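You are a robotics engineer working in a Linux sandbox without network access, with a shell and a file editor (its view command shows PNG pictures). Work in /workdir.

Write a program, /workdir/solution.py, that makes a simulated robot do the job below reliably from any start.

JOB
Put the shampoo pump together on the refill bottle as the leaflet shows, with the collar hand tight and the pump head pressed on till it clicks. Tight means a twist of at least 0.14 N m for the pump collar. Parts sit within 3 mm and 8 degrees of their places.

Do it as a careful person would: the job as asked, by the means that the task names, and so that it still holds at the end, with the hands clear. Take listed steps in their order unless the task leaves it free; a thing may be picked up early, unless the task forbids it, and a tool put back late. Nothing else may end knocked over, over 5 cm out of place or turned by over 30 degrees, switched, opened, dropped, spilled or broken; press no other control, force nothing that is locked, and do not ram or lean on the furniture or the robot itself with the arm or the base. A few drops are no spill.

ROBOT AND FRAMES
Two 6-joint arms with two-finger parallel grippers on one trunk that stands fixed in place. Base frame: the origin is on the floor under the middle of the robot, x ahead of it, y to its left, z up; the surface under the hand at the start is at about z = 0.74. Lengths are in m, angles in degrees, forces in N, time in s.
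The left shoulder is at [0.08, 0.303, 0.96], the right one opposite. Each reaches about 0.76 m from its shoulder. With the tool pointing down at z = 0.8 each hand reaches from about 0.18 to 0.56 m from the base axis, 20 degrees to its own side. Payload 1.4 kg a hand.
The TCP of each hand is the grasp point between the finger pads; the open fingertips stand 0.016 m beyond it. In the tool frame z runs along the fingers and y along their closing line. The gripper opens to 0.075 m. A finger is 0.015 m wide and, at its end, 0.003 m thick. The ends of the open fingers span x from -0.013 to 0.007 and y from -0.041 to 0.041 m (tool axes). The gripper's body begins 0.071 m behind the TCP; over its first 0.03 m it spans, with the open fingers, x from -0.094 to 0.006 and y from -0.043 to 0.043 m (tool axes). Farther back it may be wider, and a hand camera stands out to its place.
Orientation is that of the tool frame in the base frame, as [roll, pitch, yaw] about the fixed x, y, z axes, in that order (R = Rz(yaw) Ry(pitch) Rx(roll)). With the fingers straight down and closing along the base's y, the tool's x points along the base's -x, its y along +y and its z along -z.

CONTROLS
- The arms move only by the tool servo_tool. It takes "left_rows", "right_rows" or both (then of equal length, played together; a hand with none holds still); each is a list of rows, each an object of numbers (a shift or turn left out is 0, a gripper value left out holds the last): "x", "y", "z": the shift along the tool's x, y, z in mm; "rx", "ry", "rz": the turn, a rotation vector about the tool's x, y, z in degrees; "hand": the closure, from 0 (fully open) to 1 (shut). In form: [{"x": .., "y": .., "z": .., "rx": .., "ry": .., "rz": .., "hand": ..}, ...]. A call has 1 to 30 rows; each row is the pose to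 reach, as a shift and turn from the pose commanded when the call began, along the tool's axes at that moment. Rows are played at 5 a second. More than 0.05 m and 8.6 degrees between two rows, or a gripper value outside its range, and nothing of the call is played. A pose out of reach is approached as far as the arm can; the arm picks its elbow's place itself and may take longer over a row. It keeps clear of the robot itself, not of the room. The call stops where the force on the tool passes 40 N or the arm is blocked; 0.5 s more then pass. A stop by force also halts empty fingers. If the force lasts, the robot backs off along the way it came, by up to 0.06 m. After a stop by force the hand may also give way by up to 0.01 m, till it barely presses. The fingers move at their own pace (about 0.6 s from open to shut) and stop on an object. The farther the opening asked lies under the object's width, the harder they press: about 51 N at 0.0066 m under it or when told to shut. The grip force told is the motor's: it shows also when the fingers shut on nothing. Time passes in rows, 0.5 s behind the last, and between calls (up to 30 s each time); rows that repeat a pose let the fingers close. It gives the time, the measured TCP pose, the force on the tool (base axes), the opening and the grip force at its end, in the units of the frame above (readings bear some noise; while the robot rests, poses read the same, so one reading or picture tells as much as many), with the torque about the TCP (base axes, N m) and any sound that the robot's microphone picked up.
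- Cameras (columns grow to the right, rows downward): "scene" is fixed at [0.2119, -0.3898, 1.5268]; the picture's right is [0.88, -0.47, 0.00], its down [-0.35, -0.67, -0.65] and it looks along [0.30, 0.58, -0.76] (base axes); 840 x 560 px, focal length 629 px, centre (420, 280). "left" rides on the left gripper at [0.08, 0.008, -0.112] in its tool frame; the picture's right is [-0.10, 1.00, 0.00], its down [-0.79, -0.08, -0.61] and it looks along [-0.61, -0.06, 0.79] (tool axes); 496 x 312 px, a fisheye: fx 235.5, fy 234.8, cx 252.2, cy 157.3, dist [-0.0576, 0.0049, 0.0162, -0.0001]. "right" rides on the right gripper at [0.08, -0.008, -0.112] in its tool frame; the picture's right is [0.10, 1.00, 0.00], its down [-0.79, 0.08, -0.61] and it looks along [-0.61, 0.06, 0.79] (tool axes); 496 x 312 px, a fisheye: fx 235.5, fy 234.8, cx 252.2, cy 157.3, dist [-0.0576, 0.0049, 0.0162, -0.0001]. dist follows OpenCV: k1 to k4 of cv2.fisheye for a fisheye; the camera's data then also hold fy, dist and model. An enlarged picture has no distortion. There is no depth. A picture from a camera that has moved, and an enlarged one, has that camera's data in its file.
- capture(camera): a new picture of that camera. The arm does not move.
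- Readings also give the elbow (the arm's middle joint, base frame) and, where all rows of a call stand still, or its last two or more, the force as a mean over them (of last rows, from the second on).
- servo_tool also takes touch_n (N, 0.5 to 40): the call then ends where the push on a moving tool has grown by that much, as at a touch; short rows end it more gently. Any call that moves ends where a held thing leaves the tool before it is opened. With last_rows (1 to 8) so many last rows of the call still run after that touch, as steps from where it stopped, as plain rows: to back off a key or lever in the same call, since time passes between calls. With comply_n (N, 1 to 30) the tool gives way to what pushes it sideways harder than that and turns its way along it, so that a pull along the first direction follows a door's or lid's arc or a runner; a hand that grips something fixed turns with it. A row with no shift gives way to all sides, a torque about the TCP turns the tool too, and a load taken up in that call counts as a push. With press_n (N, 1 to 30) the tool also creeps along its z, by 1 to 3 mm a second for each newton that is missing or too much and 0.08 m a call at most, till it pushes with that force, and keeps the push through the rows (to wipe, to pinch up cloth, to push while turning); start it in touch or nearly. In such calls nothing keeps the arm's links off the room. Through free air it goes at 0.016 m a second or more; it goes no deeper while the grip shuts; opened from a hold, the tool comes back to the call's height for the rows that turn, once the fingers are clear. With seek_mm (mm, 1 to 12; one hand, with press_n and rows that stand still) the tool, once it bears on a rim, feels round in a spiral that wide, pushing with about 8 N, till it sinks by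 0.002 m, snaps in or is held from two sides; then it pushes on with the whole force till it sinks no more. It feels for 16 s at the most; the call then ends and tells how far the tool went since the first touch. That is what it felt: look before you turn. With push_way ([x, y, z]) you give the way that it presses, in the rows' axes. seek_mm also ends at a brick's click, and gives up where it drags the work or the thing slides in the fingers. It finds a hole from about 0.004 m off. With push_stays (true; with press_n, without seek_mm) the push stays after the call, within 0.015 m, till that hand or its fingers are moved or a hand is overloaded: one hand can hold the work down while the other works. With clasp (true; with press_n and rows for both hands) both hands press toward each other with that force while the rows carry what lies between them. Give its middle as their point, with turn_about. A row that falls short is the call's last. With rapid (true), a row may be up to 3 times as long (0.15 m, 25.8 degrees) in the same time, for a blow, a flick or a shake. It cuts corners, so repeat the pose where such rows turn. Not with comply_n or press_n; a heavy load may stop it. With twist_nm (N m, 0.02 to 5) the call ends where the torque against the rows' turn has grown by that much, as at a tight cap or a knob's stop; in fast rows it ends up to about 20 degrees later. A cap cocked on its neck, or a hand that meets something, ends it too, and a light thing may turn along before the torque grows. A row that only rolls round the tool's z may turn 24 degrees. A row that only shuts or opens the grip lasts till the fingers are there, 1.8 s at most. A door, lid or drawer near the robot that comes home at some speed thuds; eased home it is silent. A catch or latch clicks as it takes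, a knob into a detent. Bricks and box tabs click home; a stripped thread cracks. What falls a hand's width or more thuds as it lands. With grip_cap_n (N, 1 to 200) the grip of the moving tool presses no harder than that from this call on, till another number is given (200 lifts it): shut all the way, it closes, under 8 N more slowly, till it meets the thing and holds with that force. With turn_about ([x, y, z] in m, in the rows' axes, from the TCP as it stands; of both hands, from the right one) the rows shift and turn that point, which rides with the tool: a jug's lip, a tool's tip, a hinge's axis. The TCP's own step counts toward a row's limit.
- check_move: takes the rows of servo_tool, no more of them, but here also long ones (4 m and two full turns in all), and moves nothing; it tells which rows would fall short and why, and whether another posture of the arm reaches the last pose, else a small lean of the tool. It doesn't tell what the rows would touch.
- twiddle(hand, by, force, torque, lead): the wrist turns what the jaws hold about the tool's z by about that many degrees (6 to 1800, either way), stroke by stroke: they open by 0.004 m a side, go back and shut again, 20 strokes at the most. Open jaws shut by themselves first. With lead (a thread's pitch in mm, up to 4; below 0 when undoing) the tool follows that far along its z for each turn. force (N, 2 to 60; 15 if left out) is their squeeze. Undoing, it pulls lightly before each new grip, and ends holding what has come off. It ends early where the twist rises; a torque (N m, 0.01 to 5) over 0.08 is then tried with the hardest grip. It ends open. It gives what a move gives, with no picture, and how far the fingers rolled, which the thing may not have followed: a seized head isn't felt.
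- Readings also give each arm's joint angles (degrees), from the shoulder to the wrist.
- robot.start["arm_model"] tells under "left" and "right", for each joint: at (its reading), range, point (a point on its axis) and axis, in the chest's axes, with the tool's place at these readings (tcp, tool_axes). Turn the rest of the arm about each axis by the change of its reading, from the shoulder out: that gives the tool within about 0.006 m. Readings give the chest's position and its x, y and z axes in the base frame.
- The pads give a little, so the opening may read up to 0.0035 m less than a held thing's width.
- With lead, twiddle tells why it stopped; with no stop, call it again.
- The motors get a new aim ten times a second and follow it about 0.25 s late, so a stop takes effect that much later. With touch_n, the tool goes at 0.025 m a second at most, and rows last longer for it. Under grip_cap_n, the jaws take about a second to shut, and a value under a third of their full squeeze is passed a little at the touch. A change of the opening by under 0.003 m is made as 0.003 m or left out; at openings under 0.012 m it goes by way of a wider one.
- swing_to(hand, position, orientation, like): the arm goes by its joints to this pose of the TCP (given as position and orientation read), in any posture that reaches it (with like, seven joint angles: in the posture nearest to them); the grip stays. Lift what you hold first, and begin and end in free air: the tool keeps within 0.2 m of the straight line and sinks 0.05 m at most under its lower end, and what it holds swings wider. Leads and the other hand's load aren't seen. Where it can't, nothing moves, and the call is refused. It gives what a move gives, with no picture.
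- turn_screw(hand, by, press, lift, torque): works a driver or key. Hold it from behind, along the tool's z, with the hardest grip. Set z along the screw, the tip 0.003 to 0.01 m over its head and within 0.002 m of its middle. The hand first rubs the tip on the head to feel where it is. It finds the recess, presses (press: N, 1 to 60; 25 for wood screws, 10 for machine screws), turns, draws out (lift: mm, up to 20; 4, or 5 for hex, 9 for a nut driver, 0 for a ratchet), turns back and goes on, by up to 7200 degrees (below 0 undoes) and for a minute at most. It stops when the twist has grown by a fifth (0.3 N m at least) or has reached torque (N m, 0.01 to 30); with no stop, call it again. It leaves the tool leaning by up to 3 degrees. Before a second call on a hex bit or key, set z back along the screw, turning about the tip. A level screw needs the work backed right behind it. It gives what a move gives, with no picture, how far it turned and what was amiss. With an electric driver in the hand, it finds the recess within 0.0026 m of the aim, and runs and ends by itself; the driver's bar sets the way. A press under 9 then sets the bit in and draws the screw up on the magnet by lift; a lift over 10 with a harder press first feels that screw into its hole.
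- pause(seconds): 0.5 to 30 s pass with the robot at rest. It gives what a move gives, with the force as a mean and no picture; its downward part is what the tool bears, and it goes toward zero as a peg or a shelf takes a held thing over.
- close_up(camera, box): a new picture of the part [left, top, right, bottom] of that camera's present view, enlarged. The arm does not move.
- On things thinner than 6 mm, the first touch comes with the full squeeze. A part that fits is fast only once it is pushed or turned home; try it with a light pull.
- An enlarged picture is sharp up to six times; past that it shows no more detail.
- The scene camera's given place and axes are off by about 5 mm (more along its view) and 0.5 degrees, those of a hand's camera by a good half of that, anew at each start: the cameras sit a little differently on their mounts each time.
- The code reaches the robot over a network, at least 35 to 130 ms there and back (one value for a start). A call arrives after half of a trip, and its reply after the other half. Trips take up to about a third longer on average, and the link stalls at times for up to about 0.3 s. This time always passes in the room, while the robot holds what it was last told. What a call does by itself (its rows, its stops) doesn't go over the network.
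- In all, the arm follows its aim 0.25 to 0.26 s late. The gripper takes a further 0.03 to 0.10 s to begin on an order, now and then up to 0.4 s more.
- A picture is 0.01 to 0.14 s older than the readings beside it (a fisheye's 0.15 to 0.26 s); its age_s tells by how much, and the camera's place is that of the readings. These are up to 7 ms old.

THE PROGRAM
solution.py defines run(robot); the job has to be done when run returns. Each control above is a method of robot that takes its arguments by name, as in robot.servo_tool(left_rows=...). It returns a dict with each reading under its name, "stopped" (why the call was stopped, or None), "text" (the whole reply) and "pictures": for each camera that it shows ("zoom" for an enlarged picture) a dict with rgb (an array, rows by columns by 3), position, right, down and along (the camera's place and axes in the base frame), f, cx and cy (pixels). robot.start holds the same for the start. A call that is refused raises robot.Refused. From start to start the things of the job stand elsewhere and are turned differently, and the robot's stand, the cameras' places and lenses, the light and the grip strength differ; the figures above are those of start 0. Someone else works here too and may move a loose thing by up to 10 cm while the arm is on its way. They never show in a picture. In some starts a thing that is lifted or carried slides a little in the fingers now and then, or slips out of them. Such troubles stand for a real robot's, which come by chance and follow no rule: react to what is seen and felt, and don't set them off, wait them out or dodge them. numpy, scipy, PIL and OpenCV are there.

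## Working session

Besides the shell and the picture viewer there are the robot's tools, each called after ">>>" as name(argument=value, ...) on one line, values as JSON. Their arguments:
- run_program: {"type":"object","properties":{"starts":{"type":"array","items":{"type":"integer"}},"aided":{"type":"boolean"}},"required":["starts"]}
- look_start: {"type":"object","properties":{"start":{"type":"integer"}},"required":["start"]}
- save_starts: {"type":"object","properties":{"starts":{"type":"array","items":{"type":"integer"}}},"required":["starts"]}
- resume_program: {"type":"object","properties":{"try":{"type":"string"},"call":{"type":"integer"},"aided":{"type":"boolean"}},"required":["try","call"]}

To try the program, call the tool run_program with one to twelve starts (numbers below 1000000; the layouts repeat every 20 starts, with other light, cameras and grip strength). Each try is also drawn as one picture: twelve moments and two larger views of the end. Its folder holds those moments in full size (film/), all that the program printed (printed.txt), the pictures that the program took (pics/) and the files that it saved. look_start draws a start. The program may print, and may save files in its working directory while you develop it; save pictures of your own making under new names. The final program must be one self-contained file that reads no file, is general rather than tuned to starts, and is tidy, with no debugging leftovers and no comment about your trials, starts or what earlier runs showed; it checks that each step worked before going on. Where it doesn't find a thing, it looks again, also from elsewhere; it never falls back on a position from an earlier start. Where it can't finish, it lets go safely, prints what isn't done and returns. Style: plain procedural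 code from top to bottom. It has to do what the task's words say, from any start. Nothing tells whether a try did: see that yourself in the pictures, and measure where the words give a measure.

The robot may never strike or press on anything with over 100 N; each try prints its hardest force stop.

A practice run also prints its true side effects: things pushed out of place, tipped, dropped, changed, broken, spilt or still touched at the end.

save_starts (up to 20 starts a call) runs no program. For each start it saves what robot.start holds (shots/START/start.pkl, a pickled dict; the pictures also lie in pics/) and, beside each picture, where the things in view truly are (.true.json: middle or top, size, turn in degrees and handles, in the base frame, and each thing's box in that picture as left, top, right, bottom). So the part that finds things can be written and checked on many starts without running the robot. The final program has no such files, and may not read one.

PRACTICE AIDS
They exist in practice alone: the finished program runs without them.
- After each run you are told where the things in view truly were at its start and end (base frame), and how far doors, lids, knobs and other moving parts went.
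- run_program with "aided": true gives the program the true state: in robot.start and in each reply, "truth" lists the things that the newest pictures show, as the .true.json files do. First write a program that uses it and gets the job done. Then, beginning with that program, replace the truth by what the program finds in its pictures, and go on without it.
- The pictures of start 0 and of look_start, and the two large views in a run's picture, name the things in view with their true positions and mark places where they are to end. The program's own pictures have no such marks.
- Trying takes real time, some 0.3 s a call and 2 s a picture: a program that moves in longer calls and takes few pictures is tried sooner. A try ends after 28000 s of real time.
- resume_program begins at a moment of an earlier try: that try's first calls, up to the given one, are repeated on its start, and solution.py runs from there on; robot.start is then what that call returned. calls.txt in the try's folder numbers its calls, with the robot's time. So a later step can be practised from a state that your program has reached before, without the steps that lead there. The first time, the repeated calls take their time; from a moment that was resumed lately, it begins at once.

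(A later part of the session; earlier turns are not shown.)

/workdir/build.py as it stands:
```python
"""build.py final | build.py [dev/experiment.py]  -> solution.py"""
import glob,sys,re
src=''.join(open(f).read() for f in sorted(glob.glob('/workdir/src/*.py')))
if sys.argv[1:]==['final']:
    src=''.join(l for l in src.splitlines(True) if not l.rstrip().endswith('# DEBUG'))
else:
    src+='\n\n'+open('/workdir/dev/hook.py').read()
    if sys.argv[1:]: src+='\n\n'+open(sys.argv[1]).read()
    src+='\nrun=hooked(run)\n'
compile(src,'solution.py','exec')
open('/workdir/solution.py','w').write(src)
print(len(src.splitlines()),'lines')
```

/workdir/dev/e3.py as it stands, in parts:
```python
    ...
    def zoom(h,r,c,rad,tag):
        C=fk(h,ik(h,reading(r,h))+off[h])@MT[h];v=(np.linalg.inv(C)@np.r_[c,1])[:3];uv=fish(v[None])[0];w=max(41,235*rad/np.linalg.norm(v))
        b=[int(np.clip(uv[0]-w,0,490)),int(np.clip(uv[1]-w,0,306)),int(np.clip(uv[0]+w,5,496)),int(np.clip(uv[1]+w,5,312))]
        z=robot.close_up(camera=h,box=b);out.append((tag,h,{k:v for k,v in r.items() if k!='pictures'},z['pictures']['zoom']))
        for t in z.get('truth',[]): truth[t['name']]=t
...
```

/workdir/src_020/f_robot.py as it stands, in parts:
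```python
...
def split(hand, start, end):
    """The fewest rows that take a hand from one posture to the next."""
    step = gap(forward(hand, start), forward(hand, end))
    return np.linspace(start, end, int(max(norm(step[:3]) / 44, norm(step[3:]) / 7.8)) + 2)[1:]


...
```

```bash
cd /workdir; sed -i 's/\btrial\b/candidate/g' src/i_find.py; grep -n "candidate" src/i_find.py | head; python3 build.py final; awk 'length>120' solution.py | wc -l; rm -rf src_020; cp -r src src_020
```

```text
101:def candidates(views, name, others, region):
133:            candidate = rested(np.clip(angles + turns, *limits), p + shifts)
134:            better = candidate[2] > score
135:            angles[better], p[better], score[better] = (values[better] for values in candidate)
187:    for T, score in glints(views, others, region) if name == "ball" else candidates(views, name, others, region):
190:            log("  candidate", name, T, score, poses[name], support[name])  # DEBUG
2381 lines
0
```

>>> run_program(starts=[100,101,102,103,104,105,106,107,108,109,110,111])

```text
start 100: the program ran to its end; ended at 936 s after 606 calls; force stops 0; side effects: none; picture: runs/020_start100/film.png
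truly, at the start (base frame, m): refill bottle middle [0.518, 0.146, 0.801], turned -103.0 degrees; neck seal middle [0.496, 0.26, 0.753], turned 87.0 degrees; pump barrel middle [0.58, 0.337, 0.759], turned -163.0 degrees; pump spring middle [0.511, 0.335, 0.763], turned 21.0 degrees; piston middle [0.471, -0.007, 0.773], turned -134.0 degrees; pump collar middle [0.505, -0.138, 0.766], turned 87.0 degrees; pump head middle [0.441, -0.161, 0.752], turned -112.0 degrees; valve board middle [0.515, 0.32, 0.78], turned -90.0 degrees; plunger board middle [0.523, -0.073, 0.748], turned -103.0 degrees
truly, at the end (base frame, m): refill bottle middle [0.378, -0.01, 0.801], turned -102.0 degrees; neck seal middle [0.378, -0.009, 0.862], turned 41.0 degrees; pump barrel middle [0.379, -0.01, 0.814], turned 92.0 degrees; piston middle [0.378, -0.009, 0.89], turned -166.0 degrees; pump collar middle [0.378, -0.01, 0.866], turned 79.0 degrees; pump head middle [0.375, -0.025, 0.916], turned -102.0 degrees; valve board middle [0.515, 0.32, 0.78], turned -90.0 degrees; plunger board middle [0.523, -0.073, 0.748], turned -103.0 degrees
The pump is assembled.

start 101: the program ran to its end; ended at 1068 s after 632 calls; force stops 0; side effects: none; picture: runs/020_start101/film.png
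truly, at the start (base frame, m): refill bottle middle [0.527, -0.008, 0.801], turned -68.0 degrees; neck seal middle [0.577, 0.255, 0.75], turned 115.0 degrees; pump barrel middle [0.447, 0.221, 0.761], turned -29.0 degrees; valve ball middle [0.463, 0.32, 0.746], turned -110.0 degrees; pump spring middle [0.508, 0.236, 0.763], turned -7.0 degrees; piston middle [0.568, -0.323, 0.748], turned -176.0 degrees; pump collar middle [0.568, -0.221, 0.766], turned 81.0 degrees; pump head middle [0.528, -0.148, 0.76], turned -36.0 degrees; plunger board middle [0.525, -0.202, 0.748], turned -94.0 degrees
truly, at the end (base frame, m): refill bottle middle [0.381, 0.001, 0.801], turned -68.0 degrees; neck seal middle [0.381, 0.002, 0.861], turned 77.0 degrees; pump barrel middle [0.381, 0.002, 0.813], turned -140.0 degrees; pump spring middle [0.38, 0.001, 0.85], turned 80.0 degrees; piston middle [0.381, 0.002, 0.89], turned -157.0 degrees; pump collar middle [0.381, 0.001, 0.866], turned 142.0 degrees; pump head middle [0.387, -0.013, 0.918], turned -68.0 degrees; plunger board middle [0.525, -0.202, 0.748], turned -94.0 degrees; valve board middle [0.513, 0.159, 0.78], turned -85.0 degrees
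The pump is assembled.

start 102: the program ran to its end; ended at 926 s after 559 calls; force stops 0; side effects: none; picture: runs/020_start102/film.png
truly, at the start (base frame, m): refill bottle middle [0.51, 0.134, 0.801], turned -100.0 degrees; neck seal middle [0.563, 0.378, 0.753], turned -23.0 degrees; pump barrel middle [0.474, 0.208, 0.751], turned 80.0 degrees; valve ball middle [0.429, 0.33, 0.746], turned -141.0 degrees; pump spring middle [0.515, 0.364, 0.763], turned -13.0 degrees; piston middle [0.437, -0.017, 0.773], turned -1.0 degrees; pump collar middle [0.594, -0.086, 0.764], turned -118.0 degrees; pump head middle [0.463, -0.119, 0.76], turned 115.0 degrees; valve board middle [0.515, 0.32, 0.78], turned -90.0 degrees; plunger board middle [0.51, -0.07, 0.748], turned -89.0 degrees
truly, at the end (base frame, m): refill bottle middle [0.376, 0.01, 0.801], turned -100.0 degrees; pump barrel middle [0.376, 0.01, 0.813], turned 172.0 degrees; valve ball middle [0.377, 0.01, 0.827], turned -139.0 degrees; piston middle [0.376, 0.01, 0.89], turned -5.0 degrees; pump collar middle [0.376, 0.01, 0.866], turned -164.0 degrees; pump head middle [0.373, -0.006, 0.918], turned -101.0 degrees; valve board middle [0.515, 0.32, 0.78], turned -90.0 degrees; plunger board middle [0.51, -0.07, 0.748], turned -89.0 degrees
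The pump is assembled.

start 103: the program ran to its end; ended at 933 s after 542 calls; force stops 0; side effects: none; picture: runs/020_start103/film.png
truly, at the start (base frame, m): refill bottle middle [0.508, 0.17, 0.801], turned -77.0 degrees; neck seal middle [0.443, 0.34, 0.753], turned -94.0 degrees; pump barrel middle [0.59, 0.421, 0.755], turned 64.0 degrees; valve ball middle [0.482, 0.495, 0.746], turned 47.0 degrees; pump spring middle [0.542, 0.472, 0.749], turned -1.0 degrees; piston middle [0.57, -0.026, 0.773], turned 110.0 degrees; pump collar middle [0.491, -0.059, 0.766], turned -10.0 degrees; pump head middle [0.459, 0.044, 0.76], turned -26.0 degrees; valve board middle [0.515, 0.37, 0.78], turned -90.0 degrees
truly, at the end (base frame, m): refill bottle middle [0.373, 0.005, 0.801], turned -76.0 degrees; neck seal middle [0.372, 0.005, 0.861], turned -169.0 degrees; pump barrel middle [0.372, 0.005, 0.813], turned 36.0 degrees; piston middle [0.372, 0.005, 0.89], turned 149.0 degrees; pump collar middle [0.373, 0.005, 0.866], turned -9.0 degrees; pump head middle [0.376, -0.011, 0.917], turned -78.0 degrees; valve board middle [0.515, 0.37, 0.78], turned -90.0 degrees; plunger board middle [0.515, -0.005, 0.748], turned -90.0 degrees
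The pump is assembled.

start 104: the program ran to its end; ended at 1152 s after 650 calls; force stops 0; side effects: none; picture: runs/020_start104/film.png
truly, at the start (base frame, m): refill bottle middle [0.522, 0.06, 0.801], turned -95.0 degrees; neck seal middle [0.512, 0.2, 0.753], turned 0.0 degrees; pump barrel middle [0.627, 0.23, 0.751], turned -38.0 degrees; valve ball middle [0.48, 0.295, 0.754], turned 83.0 degrees; pump spring middle [0.428, 0.222, 0.755], turned -15.0 degrees; piston middle [0.573, -0.097, 0.773], turned -84.0 degrees; pump collar middle [0.464, -0.197, 0.763], turned 166.0 degrees; pump head middle [0.495, -0.133, 0.76], turned -170.0 degrees; valve board middle [0.515, 0.27, 0.78], turned -90.0 degrees; plunger board middle [0.518, -0.102, 0.748], turned -90.0 degrees
truly, at the end (base frame, m): refill bottle middle [0.384, -0.003, 0.801], turned -101.0 degrees; neck seal middle [0.384, -0.003, 0.861], turned -87.0 degrees; pump barrel middle [0.384, -0.002, 0.813], turned 2.0 degrees; pump spring middle [0.383, -0.003, 0.85], turned 48.0 degrees; piston middle [0.384, -0.003, 0.89], turned -146.0 degrees; pump collar middle [0.384, -0.003, 0.866], turned -112.0 degrees; pump head middle [0.381, -0.018, 0.917], turned -101.0 degrees; valve board middle [0.515, 0.27, 0.78], turned -90.0 degrees; plunger board middle [0.518, -0.102, 0.748], turned -90.0 degrees
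The pump is assembled.

start 105: the program ran to its end; ended at 834 s after 507 calls; force stops 0; side effects: none; picture: runs/020_start105/film.png
truly, at the start (base frame, m): refill bottle middle [0.541, 0.098, 0.801], turned -77.0 degrees; neck seal middle [0.443, 0.235, 0.753], turned -134.0 degrees; pump barrel middle [0.539, 0.262, 0.759], turned -89.0 degrees; valve ball middle [0.457, 0.4, 0.746], turned 128.0 degrees; pump spring middle [0.586, 0.356, 0.763], turned 53.0 degrees; piston middle [0.451, -0.04, 0.773], turned 3.0 degrees; pump collar middle [0.529, -0.19, 0.766], turned -126.0 degrees; pump head middle [0.523, -0.059, 0.76], turned 118.0 degrees; valve board middle [0.518, 0.283, 0.78], turned -90.0 degrees; plunger board middle [0.509, -0.121, 0.748], turned -99.0 degrees
truly, at the end (base frame, m): refill bottle middle [0.383, -0.003, 0.801], turned -77.0 degrees; pump barrel middle [0.384, -0.003, 0.814], turned 117.0 degrees; pump spring middle [0.384, -0.003, 0.85], turned 65.0 degrees; piston middle [0.384, -0.003, 0.89], turned -70.0 degrees; pump collar middle [0.383, -0.003, 0.866], turned -70.0 degrees; pump head middle [0.388, -0.018, 0.917], turned -77.0 degrees; valve board middle [0.518, 0.283, 0.78], turned -90.0 degrees; plunger board middle [0.509, -0.121, 0.748], turned -99.0 degrees
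The pump is assembled.

start 106: the program ran to its end; ended at 1016 s after 635 calls; force stops 0; side effects: none; picture: runs/020_start106/film.png
truly, at the start (base frame, m): refill bottle middle [0.5, 0.042, 0.801], turned -106.0 degrees; neck seal middle [0.556, 0.18, 0.753], turned 109.0 degrees; pump barrel middle [0.566, 0.26, 0.759], turned -58.0 degrees; valve ball middle [0.46, 0.387, 0.746], turned -179.0 degrees; pump spring middle [0.567, 0.311, 0.763], turned -113.0 degrees; piston middle [0.567, -0.247, 0.765], turned 162.0 degrees; pump collar middle [0.427, -0.122, 0.763], turned -6.0 degrees; pump head middle [0.582, -0.082, 0.76], turned -14.0 degrees; valve board middle [0.552, 0.233, 0.78], turned -83.0 degrees; plunger board middle [0.515, -0.155, 0.748], turned -90.0 degrees
truly, at the end (base frame, m): refill bottle middle [0.389, 0.005, 0.801], turned -104.0 degrees; neck seal middle [0.389, 0.005, 0.862], turned 76.0 degrees; pump barrel middle [0.389, 0.006, 0.814], turned 119.0 degrees; valve ball middle [0.389, 0.006, 0.828], turned 35.0 degrees; piston middle [0.389, 0.005, 0.89], turned -180.0 degrees; pump collar middle [0.389, 0.005, 0.866], turned -7.0 degrees; pump head middle [0.385, -0.01, 0.918], turned -105.0 degrees; plunger board middle [0.515, -0.155, 0.748], turned -90.0 degrees; valve board middle [0.552, 0.233, 0.78], turned -83.0 degrees
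The pump is assembled.

start 107: the program ran to its end; ended at 1059 s after 634 calls; force stops 0; side effects: none; picture: runs/020_start107/film.png
truly, at the start (base frame, m): refill bottle middle [0.501, 0.165, 0.801], turned -109.0 degrees; neck seal middle [0.43, 0.286, 0.75], turned 168.0 degrees; pump barrel middle [0.536, 0.4, 0.76], turned 75.0 degrees; valve ball middle [0.367, 0.339, 0.746], turned -40.0 degrees; pump spring middle [0.605, 0.318, 0.749], turned -78.0 degrees; piston middle [0.453, -0.094, 0.773], turned -104.0 degrees; pump collar middle [0.511, -0.113, 0.766], turned 111.0 degrees; pump head middle [0.591, 0.004, 0.76], turned 161.0 degrees; valve board middle [0.512, 0.313, 0.78], turned -87.0 degrees
truly, at the end (base frame, m): refill bottle middle [0.382, -0.001, 0.801], turned -103.0 degrees; neck seal middle [0.382, 0.0, 0.861], turned 167.0 degrees; pump barrel middle [0.383, 0.0, 0.813], turned -109.0 degrees; valve ball middle [0.383, -0.001, 0.827], turned -154.0 degrees; piston middle [0.383, -0.001, 0.89], turned -114.0 degrees; pump collar middle [0.382, -0.001, 0.866], turned 63.0 degrees; pump head middle [0.379, -0.017, 0.917], turned -105.0 degrees; valve board middle [0.512, 0.313, 0.78], turned -87.0 degrees; plunger board middle [0.523, -0.044, 0.748], turned -94.0 degrees
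The pump is assembled.

start 108: the program ran to its end; ended at 1037 s after 720 calls; force stops 0; side effects: none; picture: runs/020_start108/film.png
truly, at the start (base frame, m): refill bottle middle [0.516, 0.117, 0.801], turned -96.0 degrees; neck seal middle [0.437, 0.197, 0.746], turned 12.0 degrees; pump barrel middle [0.519, 0.259, 0.759], turned -58.0 degrees; valve ball middle [0.501, 0.383, 0.746], turned 112.0 degrees; pump spring middle [0.468, 0.276, 0.757], turned -115.0 degrees; piston middle [0.439, -0.15, 0.773], turned -86.0 degrees; pump collar middle [0.572, -0.034, 0.763], turned 179.0 degrees; pump head middle [0.489, -0.193, 0.76], turned -71.0 degrees; plunger board middle [0.506, -0.11, 0.748], turned -86.0 degrees
truly, at the end (base frame, m): refill bottle middle [0.388, 0.0, 0.801], turned -95.0 degrees; neck seal middle [0.389, 0.0, 0.861], turned 18.0 degrees; pump barrel middle [0.388, 0.001, 0.813], turned 88.0 degrees; piston middle [0.388, 0.0, 0.89], turned -107.0 degrees; pump collar middle [0.388, 0.0, 0.866], turned -124.0 degrees; pump head middle [0.386, -0.015, 0.918], turned -95.0 degrees; valve board middle [0.533, 0.263, 0.78], turned -95.0 degrees; plunger board middle [0.506, -0.11, 0.748], turned -86.0 degrees
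The pump is assembled.

start 109: the program ran to its end; ended at 873 s after 565 calls; force stops 0; side effects: none; picture: runs/020_start109/film.png
truly, at the start (base frame, m): refill bottle middle [0.527, -0.042, 0.801], turned -100.0 degrees; neck seal middle [0.537, 0.243, 0.753], turned -133.0 degrees; pump barrel middle [0.495, 0.106, 0.759], turned -152.0 degrees; valve ball middle [0.41, 0.322, 0.746], turned -83.0 degrees; pump spring middle [0.594, 0.258, 0.763], turned -109.0 degrees; piston middle [0.473, -0.282, 0.773], turned -152.0 degrees; pump collar middle [0.571, -0.272, 0.764], turned 81.0 degrees; pump head middle [0.452, -0.131, 0.76], turned 158.0 degrees; plunger board middle [0.501, -0.199, 0.748], turned -82.0 degrees; valve board middle [0.537, 0.18, 0.78], turned -84.0 degrees
truly, at the end (base frame, m): refill bottle middle [0.396, -0.002, 0.801], turned -99.0 degrees; neck seal middle [0.396, -0.002, 0.861], turned -5.0 degrees; pump barrel middle [0.397, -0.002, 0.813], turned 115.0 degrees; valve ball middle [0.397, -0.003, 0.827], turned 103.0 degrees; pump spring middle [0.397, -0.002, 0.85], turned -56.0 degrees; piston middle [0.397, -0.002, 0.89], turned 139.0 degrees; pump collar middle [0.396, -0.002, 0.866], turned 78.0 degrees; pump head middle [0.394, -0.018, 0.917], turned -99.0 degrees; plunger board middle [0.501, -0.199, 0.748], turned -82.0 degrees; valve board middle [0.537, 0.18, 0.78], turned -84.0 degrees
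The pump is assembled.

start 110: the program ran to its end; ended at 828 s after 521 calls; force stops 0; side effects: none; picture: runs/020_start110/film.png
truly, at the start (base frame, m): refill bottle middle [0.506, 0.051, 0.801], turned -58.0 degrees; neck seal middle [0.581, 0.336, 0.753], turned 35.0 degrees; pump barrel middle [0.511, 0.236, 0.763], turned -120.0 degrees; valve ball middle [0.369, 0.294, 0.746], turned -178.0 degrees; pump spring middle [0.509, 0.333, 0.763], turned 11.0 degrees; piston middle [0.558, -0.118, 0.773], turned 128.0 degrees; pump collar middle [0.539, -0.191, 0.764], turned 74.0 degrees; pump head middle [0.437, -0.062, 0.76], turned -134.0 degrees; valve board middle [0.515, 0.27, 0.78], turned -90.0 degrees
truly, at the end (base frame, m): refill bottle middle [0.386, 0.013, 0.801], turned -59.0 degrees; pump barrel middle [0.387, 0.013, 0.813], turned 124.0 degrees; valve ball middle [0.388, 0.013, 0.827], turned 25.0 degrees; piston middle [0.387, 0.013, 0.89], turned 74.0 degrees; pump collar middle [0.386, 0.013, 0.866], turned -30.0 degrees; pump head middle [0.395, -0.001, 0.917], turned -60.0 degrees; valve board middle [0.515, 0.27, 0.78], turned -90.0 degrees; plunger board middle [0.51, -0.099, 0.748], turned -96.0 degrees
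The pump is assembled.

start 111: the program ran to its end; ended at 943 s after 555 calls; force stops 0; side effects: none; picture: runs/020_start111/film.png
truly, at the start (base frame, m): refill bottle middle [0.518, -0.011, 0.801], turned -87.0 degrees; neck seal middle [0.494, 0.141, 0.753], turned -107.0 degrees; pump barrel middle [0.545, 0.238, 0.759], turned -68.0 degrees; pump spring middle [0.442, 0.097, 0.763], turned -74.0 degrees; piston middle [0.471, -0.274, 0.748], turned 174.0 degrees; pump collar middle [0.529, -0.187, 0.766], turned 100.0 degrees; pump head middle [0.58, -0.321, 0.752], turned -150.0 degrees; valve board middle [0.515, 0.17, 0.78], turned -90.0 degrees; plunger board middle [0.512, -0.161, 0.748], turned -96.0 degrees
truly, at the end (base frame, m): refill bottle middle [0.386, -0.001, 0.801], turned -85.0 degrees; neck seal middle [0.386, -0.001, 0.861], turned -141.0 degrees; pump barrel middle [0.386, -0.001, 0.813], turned 114.0 degrees; valve ball middle [0.386, 0.0, 0.827], turned -77.0 degrees; pump spring middle [0.386, 0.0, 0.85], turned -38.0 degrees; piston middle [0.386, -0.001, 0.89], turned -83.0 degrees; pump collar middle [0.386, -0.001, 0.866], turned 44.0 degrees; pump head middle [0.388, -0.017, 0.917], turned -85.0 degrees; plunger board middle [0.512, -0.161, 0.748], turned -96.0 degrees; valve board middle [0.515, 0.17, 0.78], turned -90.0 degrees
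The pump is assembled.
```

```bash
cd /workdir; ls runs/020_start100 runs/020_start100/film; cat runs/020_start100/printed.txt | head; python3 build.py final >/dev/null; cmp solution.py runs/020_start100/solution.py && echo same
```

```text
runs/020_start100:
calls.txt
film
film.png
pics
printed.txt
solution.py

runs/020_start100/film:
00_0s.png
01_21s.png
02_56s.png
03_111s.png
04_168s.png
05_211s.png
06_303s.png
07_376s.png
08_523s.png
09_648s.png
10_847s.png
11_936s.png
The pump is assembled.
same
```

View /workdir/runs/020_start100/film.png

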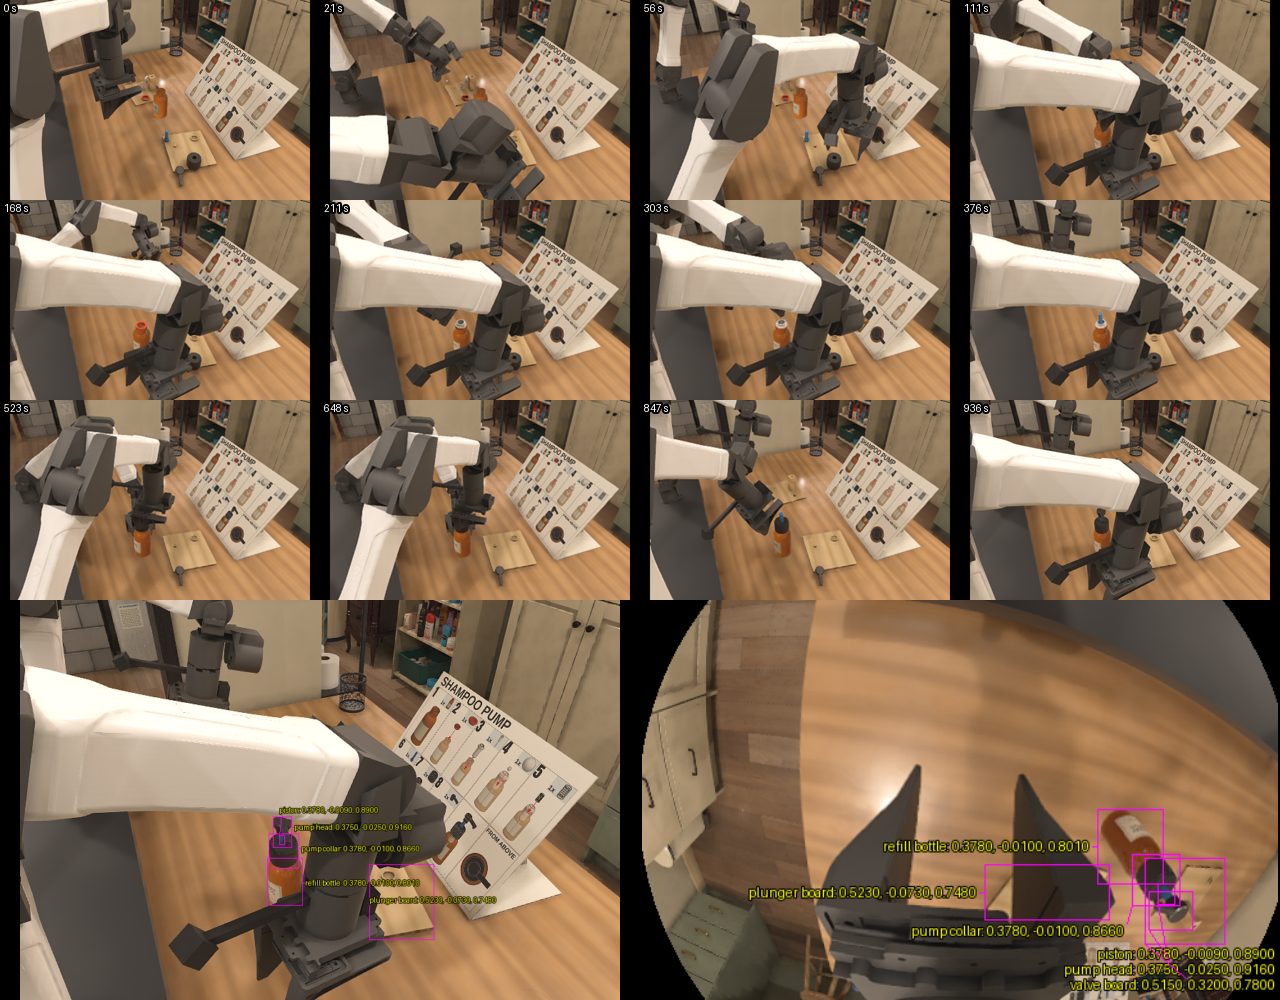

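```bash
cd /workdir; head -5 runs/020_start100/calls.txt | cut -c1-300; grep -i -c "twist" runs/020_start100/calls.txt; grep -i -E "twist|snap|crack|thud" runs/020_start100/calls.txt | tail -8 | cut -c1-400; ls runs/020_start100/pics | wc -l; ls runs/020_start100/pics | tail -5; du -sh runs; df -h /workdir | tail -1; cat dev/mont.py
```

```text
1 0.8 s swing_to
2 1.7 s swing_to
3 4.5 s servo_tool
4 5.6 s pause
5 5.7 s capture
0
402
645_zoom.png
649_zoom.json
649_zoom.png
650_zoom.json
650_zoom.png
2.7G	runs
/dev/vda        252G  4.9G   77G   6% /
import cv2,sys,glob,numpy as np
size=int(sys.argv[1]);cols=1560//size;ims=[]
for pat in sys.argv[2:]:
    r,rest=pat.split(':');r,k=r.split('s')
    for c in rest.split(','):
      for f in sorted(glob.glob(f'/workdir/runs/{int(r):03d}_start{k}/ov/{c.zfill(4) if c.isdigit() else c}*.jpg')):
        im=cv2.imread(f);h=im.shape[0]
        for i in range(im.shape[1]//h):
            t=cv2.resize(im[:,i*h:(i+1)*h],(size,size),interpolation=cv2.INTER_AREA)
            cv2.putText(t,f's{k} '+f.split('/')[-1][:-4],(3,12),0,.4,(255,255,255),1);ims.append(t)
while len(ims)%cols: ims.append(np.zeros_like(ims[0]))
cv2.imwrite('/workdir/pics/v.png',np.vstack([np.hstack(ims[i:i+cols]) for i in range(0,len(ims),cols)]))
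```

```bash
cd /workdir; cat > dev/ends.py <<'E'
import cv2,sys,glob,numpy as np
ims=[]
for d in sorted(glob.glob(f'/workdir/runs/{sys.argv[1]}_start*'),key=lambda s:int(s.split('start')[1])):
    fs=sorted(glob.glob(d+'/pics/*zoom.png'),key=lambda s:int(s.split('/')[-1].split('_')[0]))
    for f in fs[-2:]:
        t=cv2.resize(cv2.imread(f),(250,250),interpolation=cv2.INTER_AREA)
        cv2.putText(t,d.split('_')[-1]+' '+f.split('/')[-1][:-9],(3,14),0,.5,(255,255,255),1);ims.append(t)
while len(ims)%6: ims.append(np.zeros_like(ims[0]))
cv2.imwrite('/workdir/pics/ends_%s.png'%sys.argv[1],np.vstack([np.hstack(ims[i:i+6]) for i in range(0,len(ims),6)]))
E
python3 dev/ends.py 020
```

```text
(no output)
```

View /workdir/pics/ends_020.png

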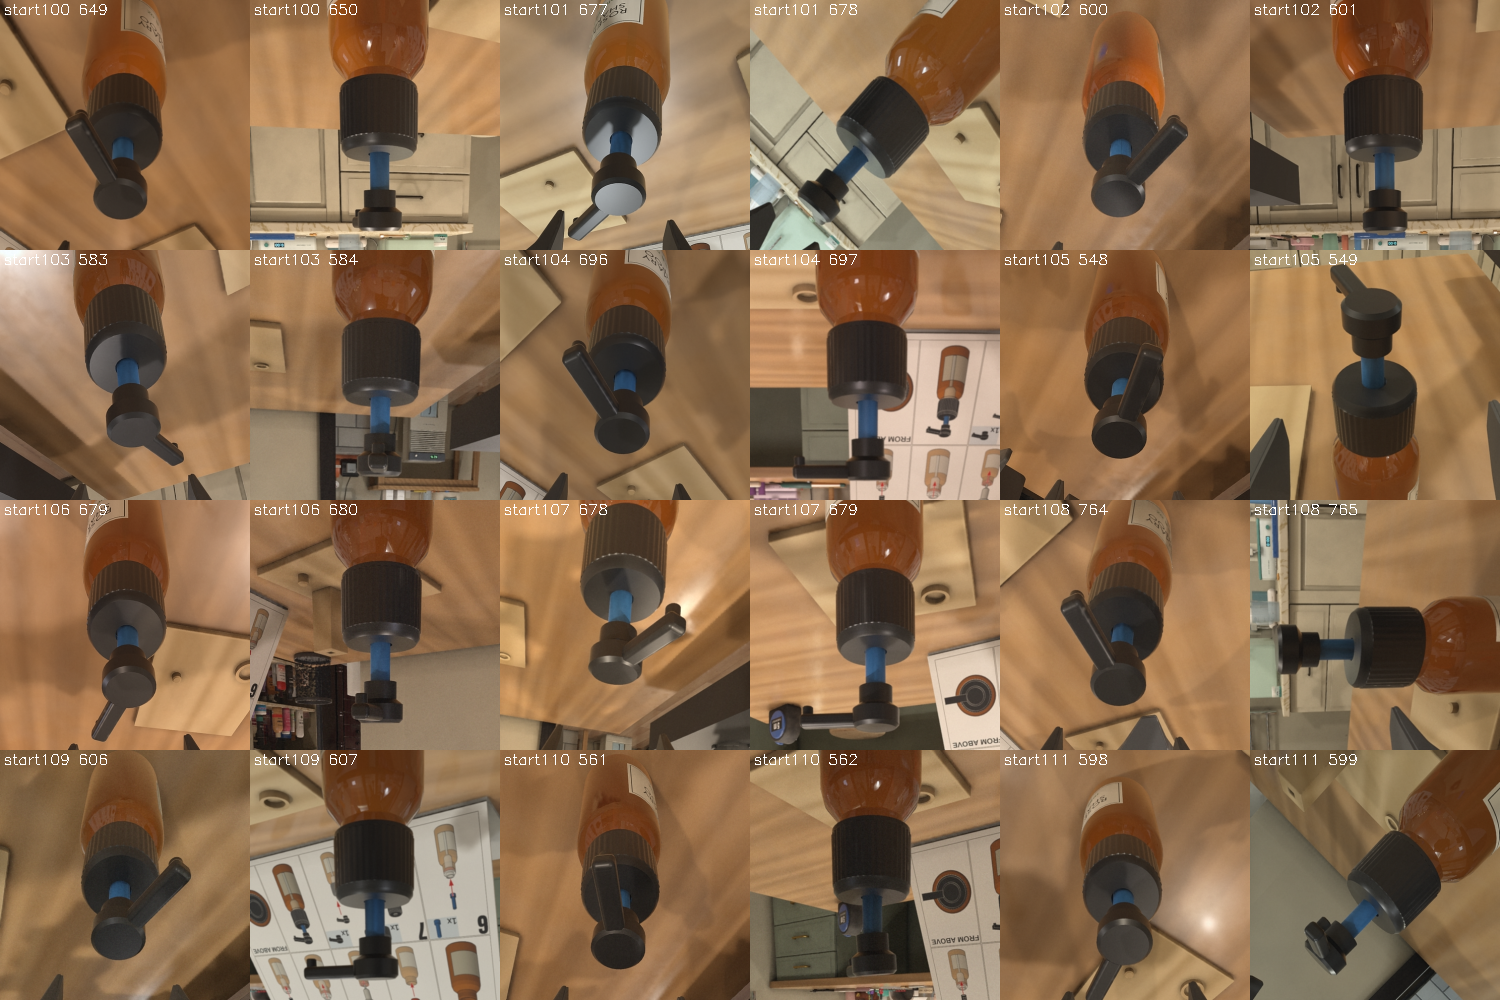

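>>> run_program(starts=[112,113,114,115,116,117,118,119,123,126,127,131])

```text
start 112: the program ran to its end; ended at 1209 s after 846 calls; force stops 0; side effects: none; picture: runs/021_start112/film.png
truly, at the start (base frame, m): refill bottle middle [0.524, 0.055, 0.801], turned -60.0 degrees; neck seal middle [0.515, 0.157, 0.753], turned -58.0 degrees; pump barrel middle [0.55, 0.302, 0.755], turned 134.0 degrees; valve ball middle [0.409, 0.226, 0.746], turned -93.0 degrees; pump spring middle [0.595, 0.278, 0.763], turned -175.0 degrees; piston middle [0.599, -0.072, 0.765], turned 58.0 degrees; pump collar middle [0.46, -0.253, 0.762], turned 180.0 degrees; pump head middle [0.513, -0.096, 0.76], turned 22.0 degrees; plunger board middle [0.506, -0.152, 0.748], turned -87.0 degrees; valve board middle [0.529, 0.216, 0.78], turned -92.0 degrees
truly, at the end (base frame, m): refill bottle middle [0.384, 0.013, 0.801], turned -58.0 degrees; neck seal middle [0.384, 0.013, 0.862], turned -120.0 degrees; pump barrel middle [0.384, 0.013, 0.814], turned 108.0 degrees; pump spring middle [0.384, 0.013, 0.85], turned -167.0 degrees; piston middle [0.384, 0.014, 0.89], turned 44.0 degrees; pump collar middle [0.384, 0.013, 0.866], turned 107.0 degrees; pump head middle [0.393, 0.001, 0.917], turned -56.0 degrees; valve board middle [0.529, 0.215, 0.78], turned -92.0 degrees; plunger board middle [0.506, -0.152, 0.748], turned -87.0 degrees
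The pump is assembled.

start 113: the program ran to its end; ended at 969 s after 573 calls; force stops 0; side effects: none; picture: runs/021_start113/film.png
truly, at the start (base frame, m): refill bottle middle [0.516, 0.012, 0.801], turned -75.0 degrees; neck seal middle [0.562, 0.268, 0.745], turned -91.0 degrees; pump barrel middle [0.541, 0.055, 0.751], turned 99.0 degrees; valve ball middle [0.5, 0.173, 0.754], turned 147.0 degrees; pump spring middle [0.465, 0.141, 0.763], turned -58.0 degrees; piston middle [0.465, -0.294, 0.773], turned -48.0 degrees; pump collar middle [0.596, -0.194, 0.763], turned -72.0 degrees; pump head middle [0.477, -0.182, 0.76], turned -51.0 degrees; plunger board middle [0.505, -0.236, 0.748], turned -96.0 degrees
truly, at the end (base frame, m): refill bottle middle [0.39, 0.005, 0.801], turned -75.0 degrees; neck seal middle [0.39, 0.005, 0.861], turned 166.0 degrees; pump barrel middle [0.39, 0.006, 0.813], turned -172.0 degrees; valve ball middle [0.391, 0.006, 0.827], turned -121.0 degrees; pump spring middle [0.39, 0.006, 0.85], turned -35.0 degrees; piston middle [0.391, 0.005, 0.89], turned 58.0 degrees; pump collar middle [0.39, 0.005, 0.866], turned -62.0 degrees; pump head middle [0.394, -0.01, 0.917], turned -79.0 degrees; plunger board middle [0.505, -0.236, 0.748], turned -96.0 degrees; valve board middle [0.514, 0.157, 0.78], turned -96.0 degrees
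The pump is assembled.

start 114: the program ran to its end; ended at 901 s after 537 calls; force stops 0; side effects: none; picture: runs/021_start114/film.png
truly, at the start (base frame, m): refill bottle middle [0.523, -0.063, 0.801], turned -84.0 degrees; neck seal middle [0.456, 0.116, 0.753], turned 83.0 degrees; pump barrel middle [0.592, 0.066, 0.751], turned 142.0 degrees; valve ball middle [0.483, 0.195, 0.754], turned -113.0 degrees; pump spring middle [0.509, 0.238, 0.763], turned -94.0 degrees; piston middle [0.564, -0.204, 0.773], turned 141.0 degrees; pump collar middle [0.511, -0.285, 0.766], turned 98.0 degrees; pump head middle [0.502, -0.2, 0.76], turned 49.0 degrees; valve board middle [0.515, 0.17, 0.78], turned -90.0 degrees; plunger board middle [0.521, -0.207, 0.748], turned -81.0 degrees
truly, at the end (base frame, m): refill bottle middle [0.389, 0.003, 0.801], turned -89.0 degrees; neck seal middle [0.389, 0.003, 0.862], turned -45.0 degrees; pump barrel middle [0.39, 0.003, 0.814], turned -93.0 degrees; valve ball middle [0.39, 0.003, 0.827], turned -168.0 degrees; pump spring middle [0.389, 0.003, 0.85], turned -63.0 degrees; piston middle [0.39, 0.002, 0.89], turned 168.0 degrees; pump collar middle [0.389, 0.003, 0.866], turned -158.0 degrees; pump head middle [0.39, -0.014, 0.917], turned -90.0 degrees; plunger board middle [0.521, -0.207, 0.748], turned -81.0 degrees; valve board middle [0.515, 0.17, 0.78], turned -90.0 degrees
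The pump is assembled.

start 115: the program ran to its end; ended at 978 s after 574 calls; force stops 0; side effects: none; picture: runs/021_start115/film.png
truly, at the start (base frame, m): refill bottle middle [0.52, 0.043, 0.801], turned -50.0 degrees; neck seal middle [0.496, 0.144, 0.753], turned -165.0 degrees; pump barrel middle [0.461, 0.208, 0.76], turned -135.0 degrees; valve ball middle [0.418, 0.351, 0.746], turned -56.0 degrees; pump spring middle [0.53, 0.317, 0.755], turned -157.0 degrees; piston middle [0.449, -0.187, 0.773], turned -19.0 degrees; pump collar middle [0.481, -0.104, 0.766], turned 122.0 degrees; pump head middle [0.461, -0.26, 0.751], turned -70.0 degrees; valve board middle [0.515, 0.22, 0.78], turned -90.0 degrees; plunger board middle [0.515, -0.155, 0.748], turned -90.0 degrees
truly, at the end (base frame, m): refill bottle middle [0.396, 0.003, 0.801], turned -50.0 degrees; neck seal middle [0.397, 0.003, 0.862], turned -44.0 degrees; pump barrel middle [0.397, 0.003, 0.814], turned 117.0 degrees; valve ball middle [0.396, 0.003, 0.828], turned -169.0 degrees; piston middle [0.397, 0.003, 0.89], turned -35.0 degrees; pump collar middle [0.396, 0.003, 0.866], turned 129.0 degrees; pump head middle [0.408, -0.01, 0.917], turned -50.0 degrees; valve board middle [0.515, 0.22, 0.78], turned -90.0 degrees; plunger board middle [0.515, -0.155, 0.748], turned -90.0 degrees
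The pump is assembled.

start 116: the program ran to its end; ended at 908 s after 525 calls; force stops 0; side effects: none; picture: runs/021_start116/film.png
truly, at the start (base frame, m): refill bottle middle [0.533, 0.034, 0.801], turned -83.0 degrees; neck seal middle [0.426, 0.203, 0.745], turned -90.0 degrees; pump barrel middle [0.564, 0.291, 0.759], turned -38.0 degrees; pump spring middle [0.494, 0.139, 0.763], turned -104.0 degrees; piston middle [0.451, -0.23, 0.773], turned 40.0 degrees; pump collar middle [0.548, -0.249, 0.763], turned -14.0 degrees; pump head middle [0.479, -0.098, 0.76], turned -102.0 degrees; plunger board middle [0.515, -0.155, 0.748], turned -90.0 degrees
truly, at the end (base frame, m): refill bottle middle [0.396, 0.002, 0.801], turned -89.0 degrees; neck seal middle [0.395, 0.002, 0.861], turned -94.0 degrees; pump barrel middle [0.396, 0.002, 0.813], turned -47.0 degrees; pump spring middle [0.396, 0.003, 0.85], turned -79.0 degrees; piston middle [0.396, 0.003, 0.89], turned 107.0 degrees; pump collar middle [0.396, 0.002, 0.866], turned 0.0 degrees; pump head middle [0.396, -0.013, 0.918], turned -89.0 degrees; valve board middle [0.528, 0.207, 0.78], turned -86.0 degrees; plunger board middle [0.515, -0.155, 0.748], turned -90.0 degrees
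The pump is assembled.

start 117: the program ran to its end; ended at 898 s after 557 calls; force stops 0; side effects: none; picture: runs/021_start117/film.png
truly, at the start (base frame, m): refill bottle middle [0.54, 0.058, 0.801], turned -108.0 degrees; neck seal middle [0.494, 0.142, 0.753], turned 51.0 degrees; pump barrel middle [0.558, 0.313, 0.758], turned 29.0 degrees; valve ball middle [0.39, 0.333, 0.746], turned 123.0 degrees; pump spring middle [0.431, 0.181, 0.755], turned 92.0 degrees; piston middle [0.46, -0.233, 0.773], turned 72.0 degrees; pump collar middle [0.57, -0.078, 0.766], turned -125.0 degrees; pump head middle [0.509, -0.111, 0.76], turned 95.0 degrees; valve board middle [0.523, 0.222, 0.78], turned -86.0 degrees; plunger board middle [0.515, -0.155, 0.748], turned -90.0 degrees
truly, at the end (base frame, m): refill bottle middle [0.391, -0.004, 0.801], turned -107.0 degrees; neck seal middle [0.391, -0.004, 0.861], turned 93.0 degrees; pump barrel middle [0.391, -0.004, 0.813], turned -174.0 degrees; valve ball middle [0.392, -0.004, 0.827], turned -31.0 degrees; pump spring middle [0.391, -0.003, 0.85], turned -170.0 degrees; piston middle [0.391, -0.004, 0.89], turned -26.0 degrees; pump collar middle [0.391, -0.004, 0.866], turned -170.0 degrees; pump head middle [0.386, -0.019, 0.917], turned -107.0 degrees; valve board middle [0.523, 0.222, 0.78], turned -86.0 degrees; plunger board middle [0.515, -0.155, 0.748], turned -90.0 degrees
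The pump is assembled.

start 118: the program ran to its end; ended at 860 s after 523 calls; force stops 0; side effects: none; picture: runs/021_start118/film.png
truly, at the start (base frame, m): refill bottle middle [0.529, 0.012, 0.801], turned -90.0 degrees; neck seal middle [0.428, 0.159, 0.75], turned -121.0 degrees; pump barrel middle [0.558, 0.237, 0.759], turned -41.0 degrees; valve ball middle [0.503, 0.287, 0.746], turned -92.0 degrees; pump spring middle [0.45, 0.107, 0.763], turned -60.0 degrees; piston middle [0.519, -0.268, 0.773], turned 12.0 degrees; pump collar middle [0.439, -0.203, 0.766], turned 77.0 degrees; pump head middle [0.583, -0.124, 0.752], turned -174.0 degrees; plunger board middle [0.515, -0.211, 0.748], turned -77.0 degrees; valve board middle [0.515, 0.17, 0.78], turned -90.0 degrees
truly, at the end (base frame, m): refill bottle middle [0.387, 0.003, 0.801], turned -90.0 degrees; neck seal middle [0.387, 0.004, 0.861], turned -121.0 degrees; pump barrel middle [0.387, 0.004, 0.813], turned -47.0 degrees; pump spring middle [0.387, 0.004, 0.85], turned -4.0 degrees; piston middle [0.387, 0.004, 0.89], turned 29.0 degrees; pump collar middle [0.387, 0.003, 0.866], turned 16.0 degrees; pump head middle [0.387, -0.012, 0.917], turned -92.0 degrees; plunger board middle [0.515, -0.211, 0.748], turned -77.0 degrees; valve board middle [0.515, 0.17, 0.78], turned -90.0 degrees
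The pump is assembled.

start 119: the program ran to its end; ended at 958 s after 572 calls; force stops 0; side effects: none; picture: runs/021_start119/film.png
truly, at the start (base frame, m): refill bottle middle [0.515, 0.089, 0.801], turned -54.0 degrees; neck seal middle [0.457, 0.205, 0.753], turned 33.0 degrees; pump barrel middle [0.542, 0.344, 0.76], turned -126.0 degrees; valve ball middle [0.443, 0.431, 0.746], turned 125.0 degrees; pump spring middle [0.576, 0.214, 0.763], turned -150.0 degrees; piston middle [0.578, -0.094, 0.773], turned -69.0 degrees; pump collar middle [0.48, -0.201, 0.763], turned 155.0 degrees; pump head middle [0.461, -0.05, 0.76], turned -125.0 degrees; valve board middle [0.526, 0.27, 0.78], turned -92.0 degrees
truly, at the end (base frame, m): refill bottle middle [0.385, 0.0, 0.801], turned -59.0 degrees; neck seal middle [0.384, 0.0, 0.861], turned 108.0 degrees; pump spring middle [0.384, 0.0, 0.85], turned 176.0 degrees; piston middle [0.385, 0.0, 0.89], turned -92.0 degrees; pump collar middle [0.385, 0.0, 0.866], turned 127.0 degrees; pump head middle [0.393, -0.014, 0.917], turned -59.0 degrees; valve board middle [0.526, 0.27, 0.78], turned -92.0 degrees; plunger board middle [0.516, -0.11, 0.748], turned -92.0 degrees
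The pump is assembled.

start 123: the program ran to its end; ended at 954 s after 548 calls; force stops 0; side effects: none; picture: runs/021_start123/film.png
truly, at the start (base frame, m): refill bottle middle [0.508, 0.17, 0.801], turned -77.0 degrees; neck seal middle [0.443, 0.34, 0.753], turned -94.0 degrees; pump barrel middle [0.59, 0.421, 0.755], turned 64.0 degrees; valve ball middle [0.482, 0.495, 0.746], turned 47.0 degrees; pump spring middle [0.542, 0.472, 0.749], turned -1.0 degrees; piston middle [0.57, -0.026, 0.773], turned 110.0 degrees; pump collar middle [0.491, -0.059, 0.766], turned -10.0 degrees; pump head middle [0.459, 0.044, 0.76], turned -26.0 degrees; valve board middle [0.515, 0.37, 0.78], turned -90.0 degrees
truly, at the end (base frame, m): refill bottle middle [0.371, 0.005, 0.801], turned -76.0 degrees; neck seal middle [0.371, 0.005, 0.862], turned 39.0 degrees; pump barrel middle [0.371, 0.005, 0.814], turned 2.0 degrees; piston middle [0.372, 0.005, 0.89], turned 62.0 degrees; pump collar middle [0.371, 0.005, 0.866], turned -75.0 degrees; pump head middle [0.376, -0.011, 0.917], turned -75.0 degrees; valve board middle [0.515, 0.37, 0.78], turned -90.0 degrees; plunger board middle [0.515, -0.005, 0.748], turned -90.0 degrees
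The pump is assembled.

start 126: the program ran to its end; ended at 789 s after 503 calls; force stops 0; side effects: none; picture: runs/021_start126/film.png
truly, at the start (base frame, m): refill bottle middle [0.5, 0.042, 0.801], turned -106.0 degrees; neck seal middle [0.556, 0.18, 0.753], turned 109.0 degrees; pump barrel middle [0.566, 0.26, 0.759], turned -58.0 degrees; valve ball middle [0.46, 0.387, 0.746], turned -179.0 degrees; pump spring middle [0.567, 0.311, 0.763], turned -113.0 degrees; piston middle [0.567, -0.247, 0.765], turned 162.0 degrees; pump collar middle [0.427, -0.122, 0.763], turned -6.0 degrees; pump head middle [0.582, -0.082, 0.76], turned -14.0 degrees; valve board middle [0.552, 0.233, 0.78], turned -83.0 degrees; plunger board middle [0.515, -0.155, 0.748], turned -90.0 degrees
truly, at the end (base frame, m): refill bottle middle [0.388, 0.004, 0.801], turned -104.0 degrees; neck seal middle [0.387, 0.004, 0.861], turned 77.0 degrees; pump barrel middle [0.388, 0.004, 0.813], turned 118.0 degrees; valve ball middle [0.389, 0.004, 0.827], turned -7.0 degrees; piston middle [0.388, 0.003, 0.89], turned 93.0 degrees; pump collar middle [0.388, 0.004, 0.866], turned -57.0 degrees; pump head middle [0.385, -0.014, 0.917], turned -103.0 degrees; plunger board middle [0.515, -0.155, 0.748], turned -90.0 degrees; valve board middle [0.552, 0.233, 0.78], turned -83.0 degrees
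The pump is assembled.

start 127: the program ran to its end; ended at 1009 s after 612 calls; force stops 0; side effects: none; picture: runs/021_start127/film.png
truly, at the start (base frame, m): refill bottle middle [0.501, 0.165, 0.801], turned -109.0 degrees; neck seal middle [0.429, 0.286, 0.75], turned 168.0 degrees; pump barrel middle [0.536, 0.4, 0.76], turned 75.0 degrees; valve ball middle [0.367, 0.339, 0.746], turned -40.0 degrees; pump spring middle [0.605, 0.318, 0.749], turned -78.0 degrees; piston middle [0.453, -0.094, 0.773], turned -104.0 degrees; pump collar middle [0.511, -0.112, 0.766], turned 111.0 degrees; pump head middle [0.591, 0.004, 0.76], turned 161.0 degrees
truly, at the end (base frame, m): refill bottle middle [0.382, -0.003, 0.801], turned -109.0 degrees; neck seal middle [0.382, -0.002, 0.861], turned 175.0 degrees; pump barrel middle [0.383, -0.002, 0.813], turned -99.0 degrees; valve ball middle [0.383, -0.002, 0.827], turned -174.0 degrees; piston middle [0.383, -0.003, 0.89], turned -98.0 degrees; pump collar middle [0.382, -0.003, 0.866], turned 173.0 degrees; pump head middle [0.378, -0.018, 0.917], turned -110.0 degrees; valve board middle [0.512, 0.313, 0.78], turned -87.0 degrees; plunger board middle [0.523, -0.044, 0.748], turned -94.0 degrees
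The pump is assembled.

start 131: the program ran to its end; ended at 918 s after 530 calls; force stops 0; side effects: none; picture: runs/021_start131/film.png
truly, at the start (base frame, m): refill bottle middle [0.518, -0.011, 0.801], turned -87.0 degrees; neck seal middle [0.494, 0.141, 0.753], turned -107.0 degrees; pump barrel middle [0.545, 0.238, 0.759], turned -68.0 degrees; pump spring middle [0.442, 0.097, 0.763], turned -74.0 degrees; piston middle [0.471, -0.274, 0.748], turned 174.0 degrees; pump collar middle [0.529, -0.187, 0.766], turned 100.0 degrees; pump head middle [0.58, -0.321, 0.752], turned -150.0 degrees; plunger board middle [0.512, -0.161, 0.748], turned -96.0 degrees; valve board middle [0.515, 0.17, 0.78], turned -90.0 degrees
truly, at the end (base frame, m): refill bottle middle [0.386, 0.005, 0.801], turned -84.0 degrees; neck seal middle [0.385, 0.004, 0.861], turned -125.0 degrees; pump barrel middle [0.386, 0.004, 0.813], turned 115.0 degrees; pump spring middle [0.385, 0.005, 0.85], turned 7.0 degrees; piston middle [0.386, 0.004, 0.89], turned -81.0 degrees; pump collar middle [0.386, 0.005, 0.866], turned 128.0 degrees; pump head middle [0.388, -0.012, 0.917], turned -84.0 degrees; plunger board middle [0.512, -0.161, 0.748], turned -96.0 degrees; valve board middle [0.515, 0.17, 0.78], turned -90.0 degrees
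The pump is assembled.
```

```bash
cd /workdir; python3 dev/ends.py 021; cmp solution.py runs/021_start112/solution.py && echo same; for d in runs/020_start* runs/021_start*; do echo $d $(wc -l < $d/calls.txt) swings $(grep -c swing_to $d/calls.txt) $(cat $d/printed.txt); done
```

```text
same
runs/020_start100 606 swings 44 The pump is assembled.
runs/020_start101 632 swings 37 The pump is assembled.
runs/020_start102 559 swings 28 The pump is assembled.
runs/020_start103 542 swings 29 The pump is assembled.
runs/020_start104 650 swings 34 The pump is assembled.
runs/020_start105 507 swings 29 The pump is assembled.
runs/020_start106 635 swings 28 The pump is assembled.
runs/020_start107 634 swings 38 The pump is assembled.
runs/020_start108 720 swings 38 The pump is assembled.
runs/020_start109 565 swings 26 The pump is assembled.
runs/020_start110 521 swings 26 The pump is assembled.
runs/020_start111 555 swings 28 The pump is assembled.
runs/021_start112 846 swings 35 The pump is assembled.
runs/021_start113 573 swings 28 The pump is assembled.
runs/021_start114 537 swings 31 The pump is assembled.
runs/021_start115 574 swings 31 The pump is assembled.
runs/021_start116 525 swings 28 The pump is assembled.
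runs/021_start117 557 swings 32 The pump is assembled.
runs/021_start118 523 swings 29 The pump is assembled.
runs/021_start119 572 swings 31 The pump is assembled.
runs/021_start123 548 swings 29 The pump is assembled.
runs/021_start126 503 swings 23 The pump is assembled.
runs/021_start127 612 swings 35 The pump is assembled.
runs/021_start131 530 swings 26 The pump is assembled.
```

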